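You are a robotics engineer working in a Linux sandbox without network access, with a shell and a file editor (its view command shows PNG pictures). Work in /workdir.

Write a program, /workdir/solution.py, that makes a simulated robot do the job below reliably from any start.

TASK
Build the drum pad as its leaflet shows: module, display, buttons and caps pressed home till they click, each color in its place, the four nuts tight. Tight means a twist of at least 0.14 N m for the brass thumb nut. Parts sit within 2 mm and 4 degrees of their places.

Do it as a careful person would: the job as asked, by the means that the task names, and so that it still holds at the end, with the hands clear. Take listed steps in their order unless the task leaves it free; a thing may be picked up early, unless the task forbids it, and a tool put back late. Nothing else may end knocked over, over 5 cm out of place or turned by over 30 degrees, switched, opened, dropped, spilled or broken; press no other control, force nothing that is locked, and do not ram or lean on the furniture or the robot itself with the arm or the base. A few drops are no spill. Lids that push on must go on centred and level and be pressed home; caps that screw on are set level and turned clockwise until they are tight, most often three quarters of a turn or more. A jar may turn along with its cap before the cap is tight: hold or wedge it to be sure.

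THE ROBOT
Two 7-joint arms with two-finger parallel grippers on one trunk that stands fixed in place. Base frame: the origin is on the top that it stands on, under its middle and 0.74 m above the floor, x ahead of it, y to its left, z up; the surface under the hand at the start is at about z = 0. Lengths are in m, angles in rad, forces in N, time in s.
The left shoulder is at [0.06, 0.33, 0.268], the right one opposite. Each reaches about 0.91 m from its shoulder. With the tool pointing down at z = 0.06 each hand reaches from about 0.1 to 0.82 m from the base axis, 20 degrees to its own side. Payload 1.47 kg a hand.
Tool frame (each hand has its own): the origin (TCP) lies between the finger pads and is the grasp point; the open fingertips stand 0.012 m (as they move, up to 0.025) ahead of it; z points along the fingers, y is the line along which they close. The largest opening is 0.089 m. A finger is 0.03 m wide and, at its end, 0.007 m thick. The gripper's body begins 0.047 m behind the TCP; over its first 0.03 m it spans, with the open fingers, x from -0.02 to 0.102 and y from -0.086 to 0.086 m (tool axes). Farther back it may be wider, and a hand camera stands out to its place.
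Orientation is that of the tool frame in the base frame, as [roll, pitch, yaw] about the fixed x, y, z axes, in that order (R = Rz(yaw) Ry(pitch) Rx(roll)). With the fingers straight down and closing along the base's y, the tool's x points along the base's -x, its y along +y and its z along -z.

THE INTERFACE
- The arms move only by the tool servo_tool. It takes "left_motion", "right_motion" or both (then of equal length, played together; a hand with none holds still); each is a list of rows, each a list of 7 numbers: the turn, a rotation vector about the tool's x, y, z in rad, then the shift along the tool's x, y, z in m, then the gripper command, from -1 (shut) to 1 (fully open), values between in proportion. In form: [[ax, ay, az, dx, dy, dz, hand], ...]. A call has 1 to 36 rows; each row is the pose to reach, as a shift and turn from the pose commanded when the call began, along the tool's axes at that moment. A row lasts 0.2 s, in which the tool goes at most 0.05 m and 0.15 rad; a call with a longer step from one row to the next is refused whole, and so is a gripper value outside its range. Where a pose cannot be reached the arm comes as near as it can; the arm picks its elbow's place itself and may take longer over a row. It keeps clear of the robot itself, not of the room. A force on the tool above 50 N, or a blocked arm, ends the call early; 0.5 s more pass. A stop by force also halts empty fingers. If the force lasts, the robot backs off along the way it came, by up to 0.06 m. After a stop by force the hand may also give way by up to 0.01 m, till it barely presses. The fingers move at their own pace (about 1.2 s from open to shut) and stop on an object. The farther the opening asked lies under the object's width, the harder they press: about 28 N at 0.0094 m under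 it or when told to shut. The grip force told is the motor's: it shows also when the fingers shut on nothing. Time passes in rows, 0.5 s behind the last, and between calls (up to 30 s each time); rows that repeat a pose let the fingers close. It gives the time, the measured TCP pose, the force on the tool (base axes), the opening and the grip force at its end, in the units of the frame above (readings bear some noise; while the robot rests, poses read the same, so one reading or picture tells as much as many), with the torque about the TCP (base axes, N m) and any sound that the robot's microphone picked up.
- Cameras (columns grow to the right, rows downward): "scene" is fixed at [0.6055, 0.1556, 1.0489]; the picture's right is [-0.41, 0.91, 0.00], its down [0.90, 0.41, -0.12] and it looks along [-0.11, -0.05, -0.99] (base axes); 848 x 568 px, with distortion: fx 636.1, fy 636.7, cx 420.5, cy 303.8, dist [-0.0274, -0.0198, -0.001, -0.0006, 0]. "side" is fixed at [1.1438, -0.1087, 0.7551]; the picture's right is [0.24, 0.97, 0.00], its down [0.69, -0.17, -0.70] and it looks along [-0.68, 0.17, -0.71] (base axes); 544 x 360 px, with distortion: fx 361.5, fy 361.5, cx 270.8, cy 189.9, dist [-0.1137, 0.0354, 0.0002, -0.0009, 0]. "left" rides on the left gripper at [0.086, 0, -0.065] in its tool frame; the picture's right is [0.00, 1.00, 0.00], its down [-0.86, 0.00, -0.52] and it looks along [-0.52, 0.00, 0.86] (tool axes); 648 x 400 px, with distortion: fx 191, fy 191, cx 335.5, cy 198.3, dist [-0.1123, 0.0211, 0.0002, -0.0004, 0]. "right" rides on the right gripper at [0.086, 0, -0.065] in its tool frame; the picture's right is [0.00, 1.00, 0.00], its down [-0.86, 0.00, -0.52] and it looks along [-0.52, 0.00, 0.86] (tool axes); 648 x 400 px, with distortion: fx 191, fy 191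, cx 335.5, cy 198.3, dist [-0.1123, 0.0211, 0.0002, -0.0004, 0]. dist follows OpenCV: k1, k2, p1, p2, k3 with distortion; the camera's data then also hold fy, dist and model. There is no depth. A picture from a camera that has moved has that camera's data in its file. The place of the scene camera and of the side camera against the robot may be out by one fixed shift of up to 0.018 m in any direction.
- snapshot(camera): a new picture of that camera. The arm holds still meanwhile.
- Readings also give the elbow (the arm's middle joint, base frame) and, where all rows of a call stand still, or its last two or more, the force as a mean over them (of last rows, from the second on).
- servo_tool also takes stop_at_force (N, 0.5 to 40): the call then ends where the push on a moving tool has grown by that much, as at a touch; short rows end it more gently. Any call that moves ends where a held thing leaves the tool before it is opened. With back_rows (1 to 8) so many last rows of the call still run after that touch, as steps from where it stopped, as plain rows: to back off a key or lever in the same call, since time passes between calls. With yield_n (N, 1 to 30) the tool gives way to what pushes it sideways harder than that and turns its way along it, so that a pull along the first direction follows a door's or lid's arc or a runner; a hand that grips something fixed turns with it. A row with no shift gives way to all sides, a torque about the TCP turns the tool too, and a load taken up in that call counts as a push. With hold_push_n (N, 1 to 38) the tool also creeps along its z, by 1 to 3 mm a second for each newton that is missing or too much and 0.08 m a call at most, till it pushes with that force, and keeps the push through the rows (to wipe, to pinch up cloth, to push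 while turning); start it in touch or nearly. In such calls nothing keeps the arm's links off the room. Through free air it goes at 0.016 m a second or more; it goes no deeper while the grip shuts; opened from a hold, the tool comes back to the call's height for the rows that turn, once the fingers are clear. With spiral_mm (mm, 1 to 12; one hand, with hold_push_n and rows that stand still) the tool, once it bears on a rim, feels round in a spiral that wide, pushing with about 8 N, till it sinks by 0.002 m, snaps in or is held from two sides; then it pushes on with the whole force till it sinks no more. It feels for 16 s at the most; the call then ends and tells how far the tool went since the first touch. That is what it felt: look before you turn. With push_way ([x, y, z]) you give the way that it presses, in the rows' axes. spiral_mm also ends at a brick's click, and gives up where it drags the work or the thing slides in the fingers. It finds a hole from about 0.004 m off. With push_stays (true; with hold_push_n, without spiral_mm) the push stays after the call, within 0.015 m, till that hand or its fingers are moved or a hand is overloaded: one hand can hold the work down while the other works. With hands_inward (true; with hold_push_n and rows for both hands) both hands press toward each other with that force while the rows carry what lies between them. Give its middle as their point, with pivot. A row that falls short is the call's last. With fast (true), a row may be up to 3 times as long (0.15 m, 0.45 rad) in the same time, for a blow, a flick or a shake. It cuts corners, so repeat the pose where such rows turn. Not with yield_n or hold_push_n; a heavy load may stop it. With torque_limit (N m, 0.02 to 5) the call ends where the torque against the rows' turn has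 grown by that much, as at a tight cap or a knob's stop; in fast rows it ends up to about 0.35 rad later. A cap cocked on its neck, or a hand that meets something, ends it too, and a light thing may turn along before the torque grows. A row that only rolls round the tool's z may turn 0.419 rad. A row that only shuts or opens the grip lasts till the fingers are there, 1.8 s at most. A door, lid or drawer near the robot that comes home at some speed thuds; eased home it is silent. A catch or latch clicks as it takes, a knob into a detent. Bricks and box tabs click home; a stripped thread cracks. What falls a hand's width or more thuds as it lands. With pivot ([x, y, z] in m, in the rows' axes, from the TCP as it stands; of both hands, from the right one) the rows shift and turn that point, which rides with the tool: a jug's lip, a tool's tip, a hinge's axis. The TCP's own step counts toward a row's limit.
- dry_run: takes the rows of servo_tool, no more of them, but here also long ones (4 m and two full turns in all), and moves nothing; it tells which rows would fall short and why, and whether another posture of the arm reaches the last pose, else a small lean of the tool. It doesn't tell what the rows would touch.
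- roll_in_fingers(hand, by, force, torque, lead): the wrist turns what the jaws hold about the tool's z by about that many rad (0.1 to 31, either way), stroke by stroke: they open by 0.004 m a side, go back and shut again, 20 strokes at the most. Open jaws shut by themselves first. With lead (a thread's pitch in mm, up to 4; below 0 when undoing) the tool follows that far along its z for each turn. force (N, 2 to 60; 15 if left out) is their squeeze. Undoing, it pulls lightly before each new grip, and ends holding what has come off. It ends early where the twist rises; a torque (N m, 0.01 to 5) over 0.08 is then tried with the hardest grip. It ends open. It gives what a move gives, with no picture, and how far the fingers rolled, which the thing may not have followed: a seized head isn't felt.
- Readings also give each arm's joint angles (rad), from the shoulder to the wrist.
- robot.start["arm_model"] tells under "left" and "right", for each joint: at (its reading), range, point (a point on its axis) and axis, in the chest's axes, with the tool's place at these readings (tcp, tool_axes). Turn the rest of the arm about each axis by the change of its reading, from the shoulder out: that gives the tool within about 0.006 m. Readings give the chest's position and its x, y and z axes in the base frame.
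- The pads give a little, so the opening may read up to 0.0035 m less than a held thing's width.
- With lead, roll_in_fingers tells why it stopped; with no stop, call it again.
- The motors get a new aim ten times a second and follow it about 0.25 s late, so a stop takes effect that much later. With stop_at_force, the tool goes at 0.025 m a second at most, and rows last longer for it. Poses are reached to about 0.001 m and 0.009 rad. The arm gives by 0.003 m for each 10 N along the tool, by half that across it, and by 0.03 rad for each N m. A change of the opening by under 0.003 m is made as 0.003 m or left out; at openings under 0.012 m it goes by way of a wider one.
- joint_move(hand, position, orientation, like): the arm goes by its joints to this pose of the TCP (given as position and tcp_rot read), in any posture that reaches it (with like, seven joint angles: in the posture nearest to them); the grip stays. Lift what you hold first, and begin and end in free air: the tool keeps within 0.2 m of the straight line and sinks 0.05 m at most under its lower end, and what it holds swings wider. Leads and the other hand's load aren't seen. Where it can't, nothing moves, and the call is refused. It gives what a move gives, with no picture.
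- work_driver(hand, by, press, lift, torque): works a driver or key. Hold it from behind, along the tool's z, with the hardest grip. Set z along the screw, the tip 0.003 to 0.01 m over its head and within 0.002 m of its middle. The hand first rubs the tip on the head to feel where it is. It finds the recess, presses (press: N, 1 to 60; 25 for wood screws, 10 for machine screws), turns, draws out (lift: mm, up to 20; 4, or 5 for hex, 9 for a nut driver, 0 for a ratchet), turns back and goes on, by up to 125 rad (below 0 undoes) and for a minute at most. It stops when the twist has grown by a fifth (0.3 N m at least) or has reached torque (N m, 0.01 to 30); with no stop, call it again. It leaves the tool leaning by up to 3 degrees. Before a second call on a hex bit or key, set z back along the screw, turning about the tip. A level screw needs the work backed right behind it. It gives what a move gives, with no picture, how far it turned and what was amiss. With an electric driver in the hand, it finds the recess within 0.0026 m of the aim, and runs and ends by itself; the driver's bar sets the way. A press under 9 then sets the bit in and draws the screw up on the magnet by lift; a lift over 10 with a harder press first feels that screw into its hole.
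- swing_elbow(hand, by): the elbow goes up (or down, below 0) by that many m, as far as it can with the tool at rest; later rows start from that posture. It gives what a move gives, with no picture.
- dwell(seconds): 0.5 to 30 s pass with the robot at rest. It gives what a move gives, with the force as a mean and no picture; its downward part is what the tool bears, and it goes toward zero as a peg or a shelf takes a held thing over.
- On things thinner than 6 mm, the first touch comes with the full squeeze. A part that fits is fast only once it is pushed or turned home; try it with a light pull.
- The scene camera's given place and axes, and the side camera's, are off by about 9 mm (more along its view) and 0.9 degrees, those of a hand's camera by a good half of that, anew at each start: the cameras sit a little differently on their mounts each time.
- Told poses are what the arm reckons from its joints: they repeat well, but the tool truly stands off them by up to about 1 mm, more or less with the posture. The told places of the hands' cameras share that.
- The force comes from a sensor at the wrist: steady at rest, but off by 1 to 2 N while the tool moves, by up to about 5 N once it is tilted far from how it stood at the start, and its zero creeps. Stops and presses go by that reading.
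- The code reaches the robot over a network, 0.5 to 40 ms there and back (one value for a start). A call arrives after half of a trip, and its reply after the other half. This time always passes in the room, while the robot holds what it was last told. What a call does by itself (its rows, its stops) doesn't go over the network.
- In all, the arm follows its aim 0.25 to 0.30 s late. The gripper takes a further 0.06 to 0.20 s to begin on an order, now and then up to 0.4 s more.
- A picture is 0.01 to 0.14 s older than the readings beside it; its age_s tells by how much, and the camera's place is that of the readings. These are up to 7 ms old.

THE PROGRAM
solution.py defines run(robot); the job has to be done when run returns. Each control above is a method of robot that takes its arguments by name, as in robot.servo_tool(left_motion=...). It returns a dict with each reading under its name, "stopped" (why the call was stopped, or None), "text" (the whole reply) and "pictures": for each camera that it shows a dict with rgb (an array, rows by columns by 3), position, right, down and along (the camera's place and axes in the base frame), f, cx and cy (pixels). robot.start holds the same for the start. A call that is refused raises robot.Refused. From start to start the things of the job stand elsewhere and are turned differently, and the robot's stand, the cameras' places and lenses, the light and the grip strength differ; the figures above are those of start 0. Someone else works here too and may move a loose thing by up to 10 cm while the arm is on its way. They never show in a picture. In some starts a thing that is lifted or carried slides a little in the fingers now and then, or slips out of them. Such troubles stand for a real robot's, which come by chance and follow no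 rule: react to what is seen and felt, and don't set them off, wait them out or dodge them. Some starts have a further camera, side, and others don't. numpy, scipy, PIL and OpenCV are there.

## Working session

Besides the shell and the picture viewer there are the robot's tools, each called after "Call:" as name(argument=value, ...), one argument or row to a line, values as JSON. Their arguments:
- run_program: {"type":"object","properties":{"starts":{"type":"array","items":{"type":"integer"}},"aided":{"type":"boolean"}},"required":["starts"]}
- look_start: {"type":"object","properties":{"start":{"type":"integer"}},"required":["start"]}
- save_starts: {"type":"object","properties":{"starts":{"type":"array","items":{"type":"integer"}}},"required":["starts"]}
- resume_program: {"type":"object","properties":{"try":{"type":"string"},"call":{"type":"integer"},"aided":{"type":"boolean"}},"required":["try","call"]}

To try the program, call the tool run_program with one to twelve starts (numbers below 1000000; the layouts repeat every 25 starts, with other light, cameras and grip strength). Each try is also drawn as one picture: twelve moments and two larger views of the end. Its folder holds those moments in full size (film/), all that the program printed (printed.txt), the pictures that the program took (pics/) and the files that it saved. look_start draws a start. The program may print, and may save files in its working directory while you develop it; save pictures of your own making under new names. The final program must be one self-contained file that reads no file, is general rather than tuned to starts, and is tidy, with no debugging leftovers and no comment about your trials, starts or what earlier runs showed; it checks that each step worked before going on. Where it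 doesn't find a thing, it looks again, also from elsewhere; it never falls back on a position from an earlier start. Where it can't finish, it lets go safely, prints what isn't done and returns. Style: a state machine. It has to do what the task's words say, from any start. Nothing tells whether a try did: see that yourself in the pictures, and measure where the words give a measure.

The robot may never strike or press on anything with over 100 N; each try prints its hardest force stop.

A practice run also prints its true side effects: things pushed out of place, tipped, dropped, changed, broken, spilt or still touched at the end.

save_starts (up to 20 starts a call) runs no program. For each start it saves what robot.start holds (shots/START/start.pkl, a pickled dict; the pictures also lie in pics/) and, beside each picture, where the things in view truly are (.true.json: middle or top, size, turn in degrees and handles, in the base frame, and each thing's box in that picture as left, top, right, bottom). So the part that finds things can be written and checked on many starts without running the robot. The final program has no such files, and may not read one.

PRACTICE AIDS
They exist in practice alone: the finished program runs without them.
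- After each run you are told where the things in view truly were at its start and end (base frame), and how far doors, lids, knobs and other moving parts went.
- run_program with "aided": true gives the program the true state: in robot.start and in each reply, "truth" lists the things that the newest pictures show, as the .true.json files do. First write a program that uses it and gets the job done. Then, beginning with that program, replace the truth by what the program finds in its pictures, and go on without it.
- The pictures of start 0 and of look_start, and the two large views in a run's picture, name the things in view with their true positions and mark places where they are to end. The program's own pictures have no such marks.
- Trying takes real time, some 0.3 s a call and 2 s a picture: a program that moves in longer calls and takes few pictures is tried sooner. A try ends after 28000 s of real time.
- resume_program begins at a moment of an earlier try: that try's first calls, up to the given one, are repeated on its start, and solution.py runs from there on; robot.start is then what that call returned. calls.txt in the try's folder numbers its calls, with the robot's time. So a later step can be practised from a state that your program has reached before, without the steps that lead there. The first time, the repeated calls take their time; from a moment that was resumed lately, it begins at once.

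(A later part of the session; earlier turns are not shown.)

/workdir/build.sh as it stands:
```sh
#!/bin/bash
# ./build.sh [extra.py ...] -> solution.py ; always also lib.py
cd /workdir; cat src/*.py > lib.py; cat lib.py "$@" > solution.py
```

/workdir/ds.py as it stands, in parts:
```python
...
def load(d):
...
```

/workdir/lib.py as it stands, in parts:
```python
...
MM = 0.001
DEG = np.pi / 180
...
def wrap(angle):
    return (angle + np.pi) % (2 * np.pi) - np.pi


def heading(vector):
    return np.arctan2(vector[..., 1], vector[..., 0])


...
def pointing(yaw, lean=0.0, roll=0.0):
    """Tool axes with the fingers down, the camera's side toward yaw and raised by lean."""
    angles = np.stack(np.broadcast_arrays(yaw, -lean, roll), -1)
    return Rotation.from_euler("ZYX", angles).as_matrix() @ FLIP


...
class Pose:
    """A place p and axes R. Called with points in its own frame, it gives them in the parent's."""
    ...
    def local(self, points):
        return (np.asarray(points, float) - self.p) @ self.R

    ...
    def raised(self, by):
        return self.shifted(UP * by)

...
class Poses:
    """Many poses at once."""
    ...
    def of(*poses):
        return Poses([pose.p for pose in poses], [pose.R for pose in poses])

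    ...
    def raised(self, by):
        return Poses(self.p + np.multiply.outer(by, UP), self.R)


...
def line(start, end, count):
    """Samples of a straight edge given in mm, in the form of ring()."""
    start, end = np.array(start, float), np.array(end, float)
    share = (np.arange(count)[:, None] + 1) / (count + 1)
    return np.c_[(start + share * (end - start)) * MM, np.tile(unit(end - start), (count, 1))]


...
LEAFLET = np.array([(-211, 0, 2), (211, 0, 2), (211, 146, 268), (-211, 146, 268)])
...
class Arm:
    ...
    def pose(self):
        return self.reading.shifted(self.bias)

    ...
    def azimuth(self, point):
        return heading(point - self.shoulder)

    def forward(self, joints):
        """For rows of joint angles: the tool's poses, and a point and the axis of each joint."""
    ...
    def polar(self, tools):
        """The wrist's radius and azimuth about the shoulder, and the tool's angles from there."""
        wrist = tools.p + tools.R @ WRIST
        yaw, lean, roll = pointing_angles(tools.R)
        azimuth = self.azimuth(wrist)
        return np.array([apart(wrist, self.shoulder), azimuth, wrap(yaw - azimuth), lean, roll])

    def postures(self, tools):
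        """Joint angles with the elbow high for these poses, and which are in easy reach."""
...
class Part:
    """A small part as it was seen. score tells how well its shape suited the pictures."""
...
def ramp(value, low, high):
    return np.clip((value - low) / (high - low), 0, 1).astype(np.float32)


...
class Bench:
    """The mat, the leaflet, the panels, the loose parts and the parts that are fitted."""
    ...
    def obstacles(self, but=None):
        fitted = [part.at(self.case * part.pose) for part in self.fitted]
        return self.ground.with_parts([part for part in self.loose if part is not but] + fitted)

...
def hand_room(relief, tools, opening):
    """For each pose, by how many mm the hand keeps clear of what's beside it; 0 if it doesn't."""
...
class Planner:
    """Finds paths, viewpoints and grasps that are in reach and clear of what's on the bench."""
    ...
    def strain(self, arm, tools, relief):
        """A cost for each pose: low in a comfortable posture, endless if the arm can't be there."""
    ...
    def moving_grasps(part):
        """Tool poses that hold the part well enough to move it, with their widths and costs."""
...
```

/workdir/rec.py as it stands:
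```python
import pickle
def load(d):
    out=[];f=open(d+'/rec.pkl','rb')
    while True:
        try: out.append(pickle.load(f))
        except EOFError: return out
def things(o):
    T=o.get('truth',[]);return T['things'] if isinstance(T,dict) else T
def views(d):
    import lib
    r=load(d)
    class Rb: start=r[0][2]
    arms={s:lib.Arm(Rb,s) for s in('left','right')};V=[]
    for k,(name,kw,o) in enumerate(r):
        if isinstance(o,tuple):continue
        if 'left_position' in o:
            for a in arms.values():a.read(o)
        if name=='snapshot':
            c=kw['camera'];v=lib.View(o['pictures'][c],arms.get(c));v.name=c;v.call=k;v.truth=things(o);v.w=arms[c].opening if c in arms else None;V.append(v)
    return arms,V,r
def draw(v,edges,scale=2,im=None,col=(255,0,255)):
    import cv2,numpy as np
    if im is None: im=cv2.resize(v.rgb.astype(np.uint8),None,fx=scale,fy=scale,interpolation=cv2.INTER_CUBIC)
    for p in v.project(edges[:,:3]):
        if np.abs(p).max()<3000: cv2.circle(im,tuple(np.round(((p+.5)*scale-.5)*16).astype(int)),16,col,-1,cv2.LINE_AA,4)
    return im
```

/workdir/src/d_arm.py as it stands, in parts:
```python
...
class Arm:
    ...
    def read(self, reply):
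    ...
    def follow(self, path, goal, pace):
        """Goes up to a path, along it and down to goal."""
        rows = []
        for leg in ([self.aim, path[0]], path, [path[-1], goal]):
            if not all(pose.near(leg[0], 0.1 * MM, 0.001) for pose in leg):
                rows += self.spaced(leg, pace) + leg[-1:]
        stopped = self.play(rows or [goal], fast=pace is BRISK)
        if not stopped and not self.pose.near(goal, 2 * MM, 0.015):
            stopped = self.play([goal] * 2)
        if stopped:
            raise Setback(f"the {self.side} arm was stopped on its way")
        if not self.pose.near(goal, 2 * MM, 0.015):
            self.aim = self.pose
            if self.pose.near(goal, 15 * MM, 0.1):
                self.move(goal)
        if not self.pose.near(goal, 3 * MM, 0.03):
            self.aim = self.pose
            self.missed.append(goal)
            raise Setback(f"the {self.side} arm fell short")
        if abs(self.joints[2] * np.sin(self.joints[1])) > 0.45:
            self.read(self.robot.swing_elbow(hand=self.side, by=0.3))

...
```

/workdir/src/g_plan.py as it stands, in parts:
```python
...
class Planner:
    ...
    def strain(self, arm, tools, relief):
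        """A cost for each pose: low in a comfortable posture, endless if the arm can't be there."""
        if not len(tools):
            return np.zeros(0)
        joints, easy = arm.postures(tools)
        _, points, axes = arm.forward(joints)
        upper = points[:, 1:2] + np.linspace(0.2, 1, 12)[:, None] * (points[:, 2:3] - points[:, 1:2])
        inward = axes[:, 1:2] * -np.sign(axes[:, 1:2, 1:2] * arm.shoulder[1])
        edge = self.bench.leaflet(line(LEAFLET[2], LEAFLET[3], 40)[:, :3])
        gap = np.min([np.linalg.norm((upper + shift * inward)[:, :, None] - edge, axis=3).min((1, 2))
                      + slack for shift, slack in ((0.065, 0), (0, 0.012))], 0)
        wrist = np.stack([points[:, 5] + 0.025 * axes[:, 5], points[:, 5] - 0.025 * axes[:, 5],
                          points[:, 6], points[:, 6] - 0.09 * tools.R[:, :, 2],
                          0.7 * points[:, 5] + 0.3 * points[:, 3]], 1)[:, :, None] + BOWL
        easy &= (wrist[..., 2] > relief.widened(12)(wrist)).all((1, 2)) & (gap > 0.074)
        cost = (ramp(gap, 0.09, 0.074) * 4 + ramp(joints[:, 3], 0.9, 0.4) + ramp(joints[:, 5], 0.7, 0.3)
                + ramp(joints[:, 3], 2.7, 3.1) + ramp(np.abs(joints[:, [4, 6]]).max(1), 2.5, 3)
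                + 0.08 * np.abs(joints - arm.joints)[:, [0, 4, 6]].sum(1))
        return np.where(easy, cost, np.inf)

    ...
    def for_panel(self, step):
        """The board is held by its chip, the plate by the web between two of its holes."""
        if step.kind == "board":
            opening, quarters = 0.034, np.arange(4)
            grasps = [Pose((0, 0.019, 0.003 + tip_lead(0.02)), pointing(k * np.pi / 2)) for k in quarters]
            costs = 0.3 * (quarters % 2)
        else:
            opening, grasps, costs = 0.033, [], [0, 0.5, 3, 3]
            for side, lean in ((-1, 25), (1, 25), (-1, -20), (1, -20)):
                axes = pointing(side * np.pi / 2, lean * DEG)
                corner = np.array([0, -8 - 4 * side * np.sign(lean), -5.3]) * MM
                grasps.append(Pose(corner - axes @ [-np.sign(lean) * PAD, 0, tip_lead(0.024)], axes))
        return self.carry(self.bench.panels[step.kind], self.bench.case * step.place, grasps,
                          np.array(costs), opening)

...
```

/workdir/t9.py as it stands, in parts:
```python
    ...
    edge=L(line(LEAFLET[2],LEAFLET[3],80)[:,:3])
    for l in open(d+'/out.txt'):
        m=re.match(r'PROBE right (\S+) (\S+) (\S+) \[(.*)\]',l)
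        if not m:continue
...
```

```bash
cd /workdir && cat > t12.py <<'E'
from t11 import *
def gaps(B,arm,tools):
    joints,easy=arm.postures(tools);_,points,axes=arm.forward(joints)
    upper = points[:, 1:2] + np.linspace(0.2, 1, 12)[:, None] * (points[:, 2:3] - points[:, 1:2])
    inward = axes[:, 1:2] * -np.sign(axes[:, 1:2, 1:2] * arm.shoulder[1])
    edge = B.leaflet(line(LEAFLET[2], LEAFLET[3], 40)[:, :3])
    gap = np.min([np.linalg.norm((upper + shift * inward)[:, :, None] - edge, axis=3).min((1, 2))+ slack for shift, slack in ((0.065, 0), (0, 0.012))], 0)
    return joints,easy,gap
for n,k in((27,('cap','yellow')),(37,('cap','red')),(37,('cap','yellow'))):
    d='runs/014_start%d'%n;arms,V,W,T=load(d);B=Bench(W,Pose(*pickle.load(open('v/leaf_'+d[-2:]+'.pkl','rb'))))
    B.loose=[Part(k_,c,Pose(p,R),s) for k_,c,p,R,s in pickle.load(open('v/parts_'+d[-2:]+'.pkl','rb'))]
    part=[q for q in B.loose if (q.kind,q.colour)==k][0];P=Planner(B,list(arms.values()));a=arms['right']
    tools,w,c=P.moving_grasps(part);rel=B.obstacles(part);room=hand_room(rel,tools,w[0]+0.008);tools=tools[room>0]
    J,e,g=gaps(B,a,tools);J2,e2,g2=gaps(B,a,tools.raised(0.05));s=P.strain(a,tools,rel)
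    print(n,k,B.mat.local(part.pose.p).round(3),'az',a.azimuth(part.pose.p).round(2),'axis',wrap(heading(part.pose.axis)-a.azimuth(part.pose.p)).round(2),len(tools),e.sum(),(e&e2).sum(),np.isfinite(s).sum())
    pol=a.polar(tools).T
    last=None
    for i in np.argsort(-g*e)[:400]:
        key=tuple((pol[i,2:]/DEG).round(-1))
        if key!=last and e[i]:print('   ',(pol[i,2:]/DEG).round(),J[i].round(2),g[i].round(3),g2[i].round(3),s[i].round(1));
        last=key
        if g[i]<np.max(g*e)-0.012:break
    for sd,l in((-1,25),(-1,15),(-1,-15),(1,20),(1,-15)):
        ts=Poses.of(*[q*Pose((0,0,0.02),pointing(sd*np.pi/2,l*DEG)) for q in (W['plate'],W['case'])])
        J,e,g=gaps(B,a,ts);print('  plate',sd,l,J[:,4:].round(2).tolist(),e,g.round(3),P.strain(a,ts,rel).round(1))
E
OMP_NUM_THREADS=1 python t12.py | cut -c1-170 | head -70
```

```text
27 ('cap', 'yellow') [-0.375 -0.144  0.018] az 0.11 axis -3.04 1320 369 344 0
    [-34.  55.   0.] [ 0.15  0.84  0.    1.56 -1.97  0.41  2.28] 0.064 0.069 inf
    [-53.  55.   0.] [ 0.24  0.89  0.    1.5  -1.6   0.64  2.15] 0.063 0.069 inf
    [-33.  55.   0.] [ 0.15  0.86  0.    1.54 -1.97  0.41  2.28] 0.063 0.068 inf
    [-53.  55.   0.] [ 0.24  0.89  0.    1.5  -1.6   0.64  2.15] 0.062 0.068 inf
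    [29. 55. -0.] [ 0.08  0.84  0.    1.56  2.07  0.36 -2.33] 0.062 0.068 inf
    [-53.  55.   0.] [ 0.23  0.89  0.    1.49 -1.6   0.64  2.15] 0.062 0.068 inf
    [-49.  40.   0.] [ 0.19  0.89  0.    1.44 -1.08  0.53  1.65] 0.062 0.067 inf
    [29. 55. -0.] [ 0.09  0.85  0.    1.55  2.07  0.36 -2.33] 0.062 0.068 inf
    [-49.  40.   0.] [ 0.18  0.89  0.    1.44 -1.07  0.53  1.64] 0.062 0.067 inf
    [29. 55. -0.] [ 0.09  0.85  0.    1.54  2.07  0.36 -2.33] 0.062 0.067 inf
    [-49.  40.   0.] [ 0.18  0.89  0.    1.43 -1.07  0.53  1.64] 0.062 0.067 inf
    [-52.  55.   0.] [ 0.23  0.9   0.    1.48 -1.6   0.63  2.15] 0.062 0.068 inf
    [29. 55. -0.] [ 0.09  0.86  0.    1.53  2.07  0.36 -2.32] 0.061 0.067 inf
    [-49.  40.   0.] [ 0.18  0.9   0.    1.43 -1.07  0.53  1.64] 0.061 0.067 inf
    [-11.  25.   0.] [ 0.12  0.87  0.    1.47 -0.19  0.38  0.33] 0.061 0.066 inf
    [ 7. 25. -0.] [ 0.11  0.87  0.    1.47  0.12  0.37 -0.21] 0.061 0.066 inf
    [-11.  25.   0.] [ 0.12  0.88  0.    1.45 -0.19  0.39  0.33] 0.061 0.066 inf
    [ 7. 25. -0.] [ 0.11  0.88  0.    1.46  0.12  0.37 -0.21] 0.061 0.065 inf
    [-28.  25.   0.] [ 0.14  0.89  0.    1.41 -0.41  0.48  0.78] 0.061 0.065 inf
    [-11.  25.   0.] [ 0.12  0.88  0.    1.45 -0.19  0.39  0.33] 0.061 0.065 inf
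    [ 7. 25. -0.] [ 0.11  0.88  0.    1.45  0.12  0.37 -0.21] 0.06 0.065 inf
    [-11.  25.   0.] [ 0.12  0.89  0.    1.43 -0.18  0.4   0.32] 0.06 0.065 inf
    [ 7. 25. -0.] [ 0.11  0.88  0.    1.44  0.12  0.38 -0.2 ] 0.06 0.065 inf
    [-28.  25.   0.] [ 0.14  0.9   0.    1.39 -0.4   0.49  0.77] 0.06 0.065 inf
    [-11.  25.   0.] [ 0.11  0.89  0.    1.43 -0.18  0.4   0.32] 0.06 0.065 inf
    [ 7. 25. -0.] [ 0.11  0.89  0.    1.44  0.12  0.38 -0.2 ] 0.06 0.065 inf
    [45. 40. -0.] [ 0.05  0.87  0.    1.47  1.11  0.47 -1.62] 0.06 0.065 inf
    [-28.  25.   0.] [ 0.14  0.9   0.    1.39 -0.4   0.49  0.77] 0.06 0.065 inf
    [45. 40. -0.] [ 0.05  0.88  0.    1.46  1.1   0.47 -1.61] 0.06 0.065 inf
    [24. 25. -0.] [ 0.09  0.89  0.    1.42  0.37  0.45 -0.69] 0.06 0.064 inf
    [-11.  25.   0.] [ 0.11  0.9   0.    1.43 -0.18  0.4   0.32] 0.06 0.065 inf
    [-28.  25.   0.] [ 0.13  0.9   0.    1.38 -0.4   0.5   0.76] 0.06 0.065 inf
    [ 7. 25. -0.] [ 0.11  0.89  0.    1.43  0.12  0.38 -0.2 ] 0.06 0.065 inf
    [45. 40. -0.] [ 0.05  0.88  0.    1.46  1.11  0.47 -1.62] 0.06 0.065 inf
    [45. 40. -0.] [ 0.05  0.88  0.    1.46  1.1   0.47 -1.61] 0.06 0.065 inf
    [24. 25. -0.] [ 0.09  0.89  0.    1.41  0.36  0.46 -0.68] 0.06 0.064 inf
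    [-28.  25.   0.] [ 0.13  0.91  0.    1.37 -0.4   0.5   0.76] 0.06 0.065 inf
    [49. 55. -0.] [ 0.    0.87  0.    1.53  1.68  0.58 -2.18] 0.06 0.065 inf
    [45. 40. -0.] [ 0.05  0.88  0.    1.45  1.1   0.47 -1.61] 0.06 0.064 inf
    [49. 55. -0.] [-0.    0.87  0.    1.53  1.68  0.59 -2.19] 0.06 0.065 inf
    [24. 25. -0.] [ 0.09  0.9   0.    1.41  0.37  0.46 -0.68] 0.059 0.064 inf
    [48. 55. -0.] [ 0.    0.88  0.    1.52  1.68  0.58 -2.17] 0.059 0.065 inf
    [-28.  25.   0.] [ 0.13  0.91  0.    1.37 -0.4   0.49  0.76] 0.059 0.064 inf
    [24. 25. -0.] [ 0.09  0.9   0.    1.39  0.36  0.47 -0.67] 0.059 0.064 inf
    [49. 55. -0.] [-0.    0.88  0.    1.52  1.68  0.59 -2.18] 0.059 0.065 inf
    [24. 25. -0.] [ 0.09  0.9   0.    1.39  0.36  0.47 -0.67] 0.059 0.064 inf
    [48. 55. -0.] [ 0.01  0.89  0.    1.51  1.68  0.58 -2.17] 0.059 0.064 inf
    [24. 25. -0.] [ 0.09  0.91  0.    1.39  0.36  0.47 -0.67] 0.059 0.063 inf
    [-45.  25.   0.] [ 0.17  0.93  0.    1.3  -0.5   0.64  1.11] 0.059 0.064 inf
    [41. 25. -0.] [ 0.06  0.92  0.    1.33  0.49  0.6  -1.04] 0.058 0.062 inf
    [-45.  25.   0.] [ 0.17  0.94  0.    1.29 -0.5   0.64  1.1 ] 0.058 0.063 inf
    [-45.  25.   0.] [ 0.16  0.94  0.    1.28 -0.49  0.65  1.09] 0.058 0.063 inf
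    [41. 25. -0.] [ 0.06  0.93  0.    1.32  0.48  0.6  -1.04] 0.058 0.062 inf
    [-45.  25.   0.] [ 0.16  0.95  0.    1.27 -0.49  0.65  1.09] 0.057 0.063 inf
    [41. 25. -0.] [ 0.06  0.94  0.    1.3   0.48  0.61 -1.03] 0.057 0.061 inf
    [-45.  25.   0.] [ 0.16  0.95  0.    1.27 -0.49  0.65  1.09] 0.057 0.063 inf
    [41. 25. -0.] [ 0.06  0.94  0.    1.3   0.48  0.61 -1.03] 0.057 0.061 inf
    [170. -15.  -0.] [ 0.12  0.95  0.    1.25 -0.07  0.69 -2.92] 0.057 0.062 inf
    [-66.  40.   0.] [ 0.25  0.97  0.    1.27 -0.94  0.78  1.74] 0.057 0.064 inf
    [-70.  55.   0.] [ 0.31  0.99  0.    1.32 -1.31  0.89  2.08] 0.056 0.064 inf
    [-157.  -15.    0.] [0.08 0.96 0.   1.22 0.15 0.72 2.65] 0.056 0.06 inf
    [-70.  55.   0.] [ 0.32  0.99  0.    1.32 -1.31  0.89  2.09] 0.056 0.064 inf
    [-66.  40.   0.] [ 0.24  0.98  0.    1.26 -0.94  0.78  1.74] 0.056 0.063 inf
    [62. 40. -0.] [-0.02  0.94  0.    1.32  0.97  0.72 -1.72] 0.056 0.06 inf
    [-70.  55.   0.] [ 0.31  0.99  0.    1.32 -1.31  0.88  2.08] 0.056 0.064 inf
    [63. 40. -0.] [-0.02  0.94  0.    1.32  0.97  0.72 -1.73] 0.056 0.06 inf
    [153. -15.  -0.] [ 0.14  0.97  0.    1.21 -0.17  0.74 -2.58] 0.056 0.061 inf
    [ 6. 12. -0.] [ 0.1   0.96  0.    1.2   0.03  0.77 -0.13] 0.056 0.06 inf
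    [62. 40. -0.] [-0.01  0.95  0.    1.31  0.97  0.72 -1.72] 0.056 0.06 infTraceback (most recent call last):
  File "/workdir/t12.py", line 20, in <module>
    if key!=last and e[i]:print('   ',(pol[i,2:]/DEG).round(),J[i].round(2),g[i].round(3),g2[i].round(3),s[i].round(1));
                          ~~~~~^^^^^^^^^^^^^^^^^^^^^^^^^^^^^^^^^^^^^^^^^^^^^^^^^^^^^^^^^^^^^^^^^^^^^^^^^^^^^^^^^^^^^^^^
BrokenPipeError: [Errno 32] Broken pipe
```

```bash
cd /workdir && grep -i -B1 -A1 "leant" runs/014_start27/out.txt | cut -c1-330 | head -12; python - <<'E'
import rec
r=rec.load('runs/014_start27')
for n,kw,o in r:
    if isinstance(o,dict) and 'leant' in o.get('text',''):
        print([l for l in o['text'].split('\n') if 'leant' in l]);break
E
cat > t12.py <<'E'
from t11 import *
def gap(B,arm,q1,q2):
    J=np.zeros((len(q1),7));J[:,0]=q1;J[:,1]=q2
    _,points,axes=arm.forward(J)
    upper = points[:, 1:2] + np.linspace(0.2, 1, 24)[:, None] * (points[:, 2:3] - points[:, 1:2])
    inward = axes[:, 1:2] * -np.sign(axes[:, 1:2, 1:2] * arm.shoulder[1])
    edge = B.leaflet(line(LEAFLET[2], LEAFLET[3], 80)[:, :3])
    return np.min([np.linalg.norm((upper + shift * inward)[:, :, None] - edge, axis=3).min((1, 2))+ slack for shift, slack in ((0.065, 0), (0, 0.012))], 0)
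for n in (27,37,25,35):
    d='runs/014_start%d'%n;arms,V,W,T=load(d);B=Bench(W,Pose(*pickle.load(open('v/leaf_'+d[-2:]+'.pkl','rb'))));a=arms['right']
    print(n,(B.leaflet(LEAFLET[2:]*MM)-a.shoulder).round(3).tolist())
    q1=np.arange(-0.8,0.9,0.2);print('    ',q1.round(1))
    for q2 in(0.7,0.85,1.0):print(q2,(gap(B,a,q1,q2)*1000).round())
    print('actual hits',[(l.split()[2],l.split()[3],gap(B,a,*np.array(l[l.index('[')+1:-2].split(),float)[:2,None]).round(3)) for l in open(d+'/out.txt') if l.startswith('PROBE right')])
    for sd,l in((-1,25),(-1,15),(-1,-15),(1,20),(1,-15)):
        ts=Poses.of(*[q*Pose((0,0,0.02),pointing(sd*np.pi/2,l*DEG)) for q in (W['plate'],W['case'])])
        J,e=a.postures(ts);print('  plate',sd,l,J[:,4:].round(2).tolist(),e,Planner(B,[a]).strain(a,ts,B.obstacles()).round(1))
E
OMP_NUM_THREADS=1 python t12.py | cut -c1-170
```

```text
A right True dt 1.7 err [ 0.1  0.  -0.1] [0.001 0.001 0.   ] q [ 0.13  0.67  0.41  1.52 -0.29  1.02  0.17] dq [-0.32  0.04  0.41 -0.01 -0.29  0.03  0.17]
   #23 26.4 servo_tool {'the right upper arm leant on something, up to 15 N': ''}
   #24 27.4 swing_elbow {'right hand out of reach, approached as far as the arm can': 'row 1', 'the right upper arm leant on something, up to 8 N': ''}
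B right True dt 2.7 err [0.3 0.7 0.5] [-0.002  0.001 -0.   ] q [ 0.15  0.9   0.48  1.2  -0.41  1.13 -1.01] dq [-0.29  0.06  0.48 -0.03 -0.41  0.06  0.2 ]
--
B right True dt 0.9 err [-0.8  0.2  0.1] [-0.002  0.002 -0.   ] q [ 0.33  0.7   0.26  1.48 -0.2   0.99  0.39] dq [-0.2   0.02  0.26 -0.   -0.2   0.02  0.12]
   #51 49.1 servo_tool {'the right upper arm leant on something, up to 6 N': ''}
PROBE right -0.1 0.67 True [-0.169  0.827  0.108  1.199 -0.087  1.115  0.042]
   #64 63.1 servo_tool {'the right upper arm leant on something, up to 9 N': ''}
PROBE right 0.2 0.69 True [ 0.099  0.941  0.187  1.011 -0.159  1.201  0.07 ]
   #65 64.5 servo_tool {'the right upper arm leant on something, up to 7 N': ''}
   #77 74.0 servo_tool {'the right upper arm leant on something, up to 11 N': ''}
['the right upper arm leant on something, up to 15 N']
27 [[0.006, 0.168, -0.0], [0.306, -0.129, -0.0]]
     [-0.8 -0.6 -0.4 -0.2 -0.   0.2  0.4  0.6  0.8]
0.7 [75. 69. 67. 66. 68. 72. 78. 86. 95.]
0.85 [71. 65. 61. 60. 61. 64. 68. 75. 82.]
1.0 [68. 60. 55. 53. 52. 54. 57. 61. 67.]
actual hits [('-0.1', '0.67', array([0.061])), ('0.2', '0.69', array([0.057])), ('0.5', '0.69', array([0.059]))]
  plate -1 25 [[0.85, 0.42, -1.56], [1.13, 0.03, -1.18]] [ True False] [3.5 inf]
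  plate -1 15 [[0.41, 0.49, -1.15], [0.22, 0.23, -0.4]] [ True False] [3.4 inf]
  plate -1 -15 [[-0.19, 1.07, -0.59], [-0.06, 0.98, -0.14]] [ True  True] [inf 0.1]
  plate 1 20 [[-0.23, 1.19, 2.58], [-0.07, 1.1, 3.01]] [ True False] [inf inf]
  plate 1 -15 [[0.41, 0.49, 2.0], [0.22, 0.23, 2.74]] [ True False] [3.5 inf]
37 [[0.05, 0.127, -0.0], [0.35, -0.171, -0.0]]
     [-0.8 -0.6 -0.4 -0.2 -0.   0.2  0.4  0.6  0.8]
0.7 [76. 71. 68. 67. 69. 73. 80. 88. 98.]
0.85 [72. 66. 62. 61. 62. 65. 69. 76. 85.]
1.0 [69. 61. 56. 54. 53. 55. 57. 62. 71.]
actual hits [('-0.1', '0.69', array([0.057])), ('0.2', '0.7', array([0.055])), ('0.5', '0.7', array([0.058]))]
  plate -1 25 [[0.85, 0.41, -1.55], [1.12, 0.02, -1.17]] [ True False] [3.2 inf]
  plate -1 15 [[0.41, 0.48, -1.14], [0.21, 0.23, -0.39]] [ True False] [3.1 inf]
  plate -1 -15 [[-0.19, 1.07, -0.59], [-0.05, 0.98, -0.14]] [ True  True] [inf 0.1]
  plate 1 20 [[-0.23, 1.19, 2.58], [-0.06, 1.1, 3.01]] [ True False] [inf inf]
  plate 1 -15 [[0.41, 0.48, 2.0], [0.22, 0.23, 2.75]] [ True False] [3.2 inf]
25 [[0.031, 0.217, -0.0], [0.253, -0.142, -0.0]]
     [-0.8 -0.6 -0.4 -0.2 -0.   0.2  0.4  0.6  0.8]
0.7 [ 82.  80.  80.  82.  87.  93. 101. 110. 121.]
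0.85 [ 78.  74.  73.  74.  77.  81.  87.  95. 105.]
1.0 [74. 69. 65. 64. 64. 67. 71. 78. 87.]
actual hits [('-0.1', '0.7', array([0.063])), ('0.2', '0.7', array([0.064])), ('0.5', '0.71', array([0.059]))]
  plate -1 25 [[0.86, 0.34, -1.43], [0.62, -0.02, -0.6]] [ True False] [1.1 inf]
  plate -1 15 [[0.37, 0.45, -0.98], [0.07, 0.26, -0.14]] [ True False] [0.8 inf]
  plate -1 -15 [[-0.16, 1.12, -0.49], [-0.02, 1.05, -0.05]] [ True  True] [0.1 0.1]
  plate 1 20 [[-0.19, 1.24, 2.67], [-0.02, 1.18, 3.09]] [ True False] [ 1. inf]
  plate 1 -15 [[0.37, 0.45, 2.16], [0.07, 0.26, 3.0]] [ True False] [0.9 inf]
35 [[0.121, 0.497, 0.0], [0.083, 0.076, 0.0]]
     [-0.8 -0.6 -0.4 -0.2 -0.   0.2  0.4  0.6  0.8]
0.7 [ 78.  68.  62.  61.  66.  75.  86.  99. 101.]
0.85 [78. 66. 58. 54. 58. 65. 75. 88. 89.]
1.0 [78. 64. 53. 48. 48. 53. 63. 75. 75.]
actual hits [('-0.1', '0.68', array([0.053])), ('0.2', '0.69', array([0.054])), ('0.5', '0.69', array([0.063]))]
  plate -1 25 [[-1.9, -0.08, 1.74], [-0.85, 0.35, 1.44]] [False  True] [inf 1.1]
  plate -1 15 [[-0.09, 0.11, 0.12], [-0.38, 0.45, 1.0]] [False  True] [inf 0.8]
  plate -1 -15 [[0.01, 0.89, 0.03], [0.16, 1.09, 0.5]] [ True  True] [0.  0.1]
  plate 1 20 [[0.02, 1.01, -3.11], [0.2, 1.2, -2.67]] [False  True] [inf 0.7]
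  plate 1 -15 [[-0.09, 0.11, -3.02], [-0.38, 0.45, -2.14]] [False  True] [inf 0.9]
```

```bash
cd /workdir && python - <<'E'
s=open('/workdir/src/g_plan.py').read()
s=s.replace('(gap > 0.074)','(gap > 0.058)').replace('ramp(gap, 0.09, 0.074) * 4 + ramp(joints[:, 3], 0.9, 0.4) + ramp(joints[:, 5], 0.7, 0.3)\n                + ','ramp(gap, 0.08, 0.058) ** 2 * 25 + ramp(joints[:, 3], 0.9, 0.4)\n                + ramp(joints[:, 5], 0.7, 0.3) + ')
s=s.replace('''[0, 0.5, 3, 3]
            for side, lean in ((-1, 25), (1, 25), (-1, -20), (1, -20)):
                axes = pointing(side * np.pi / 2, lean * DEG)
                corner = np.array([0, -8 - 4 * side * np.sign(lean), -5.3]) * MM''','''[0, 1, 1, 1]
            for side, lean in ((-1, -16), (1, -16), (-1, 18), (1, 18)):
                axes = pointing(side * np.pi / 2, lean * DEG)
                corner = np.array([0, -8 - 4.5 * side / np.tan(2 * lean * DEG), -4.5]) * MM''')
open('/workdir/src/g_plan.py','w').write(s)
s=open('/workdir/src/d_arm.py').read()
s=s.replace('if abs(self.joints[2] * np.sin(self.joints[1])) > 0.45:','if abs(self.joints[2] * np.sin(self.joints[1])) > (0.15 if self.joints[1] > 0.55 else 0.4):')
open('/workdir/src/d_arm.py','w').write(s)
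E
./build.sh && (OMP_NUM_THREADS=1 python t11.py 0 6 > v/a.txt & OMP_NUM_THREADS=1 python t11.py 6 12 > v/b.txt; wait; cat v/a.txt v/b.txt)
```

```text
runs/014_start25 18
  moves 12
runs/014_start27 18
  the plate r FIT c5.1 pick(l-15 r0) put(l-15 R0.44)
  the yellow cap at (-38, 52) tilt 0 R(0.93 0.73) z9: r stage c23.7 pick(l54 r0) put(l54 R0.52) | r FIT c0.8 pick(l0 r0) put(l0 R0.39) |  1.9s
  the green cap at (38, 52) tilt 90 R(0.60 0.64) z-0: l stage c25.4 pick(l0 r0) put(l0 R0.60) | r stage c7.7 pick(l0 r0) put(l70 R0.55) | r FIT c0.7 pick(l0 r0) put(l0 R0.38) |  1.9s
  moves 12
runs/014_start29 18
  moves 10
runs/014_start30 18
  the blue button at (72, -8) tilt 111 R(0.72 0.70) z-0: l stage c26.6 pick(l11 r0) put(l39 R0.75) | r stage c6.1 pick(l-14 r0) put(l68 R0.59) | r FIT c0.4 pick(l0 r0) put(l0 R0.52) |  1.5s
  moves 8
runs/014_start31 18
  the yellow cap at (-38, 52) tilt 90 R(1.00 0.64) z-0: r stage c13.7 pick(l0 r-14) put(l70 R0.59) | r FIT c1.7 pick(l0 r0) put(l0 R0.42) |  0.8s
  moves 6
runs/014_start34 18
  the red cap at (-72, 52) tilt 89 R(0.60 0.68) z0: l stage c26.6 pick(l0 r0) put(l0 R0.59) | l stage c7.2 pick(l0 r0) put(l70 R0.58) | l FIT c0.5 pick(l0 r0) put(l0 R0.57) |  1.8s
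  moves 12
runs/014_start35 18
  moves 10
runs/014_start36 18
  moves 7
runs/014_start37 18
  the red cap at (-72, 52) tilt 90 R(0.84 0.73) z-0: r stage c21.1 pick(l54 r0) put(l-15 R0.60) | r FIT c1.3 pick(l0 r0) put(l0 R0.41) |  0.9s
  moves 14
runs/014_start38 18
  moves 6
runs/014_start47 18
  moves 6
runs/014_start48 18
  moves 9
```

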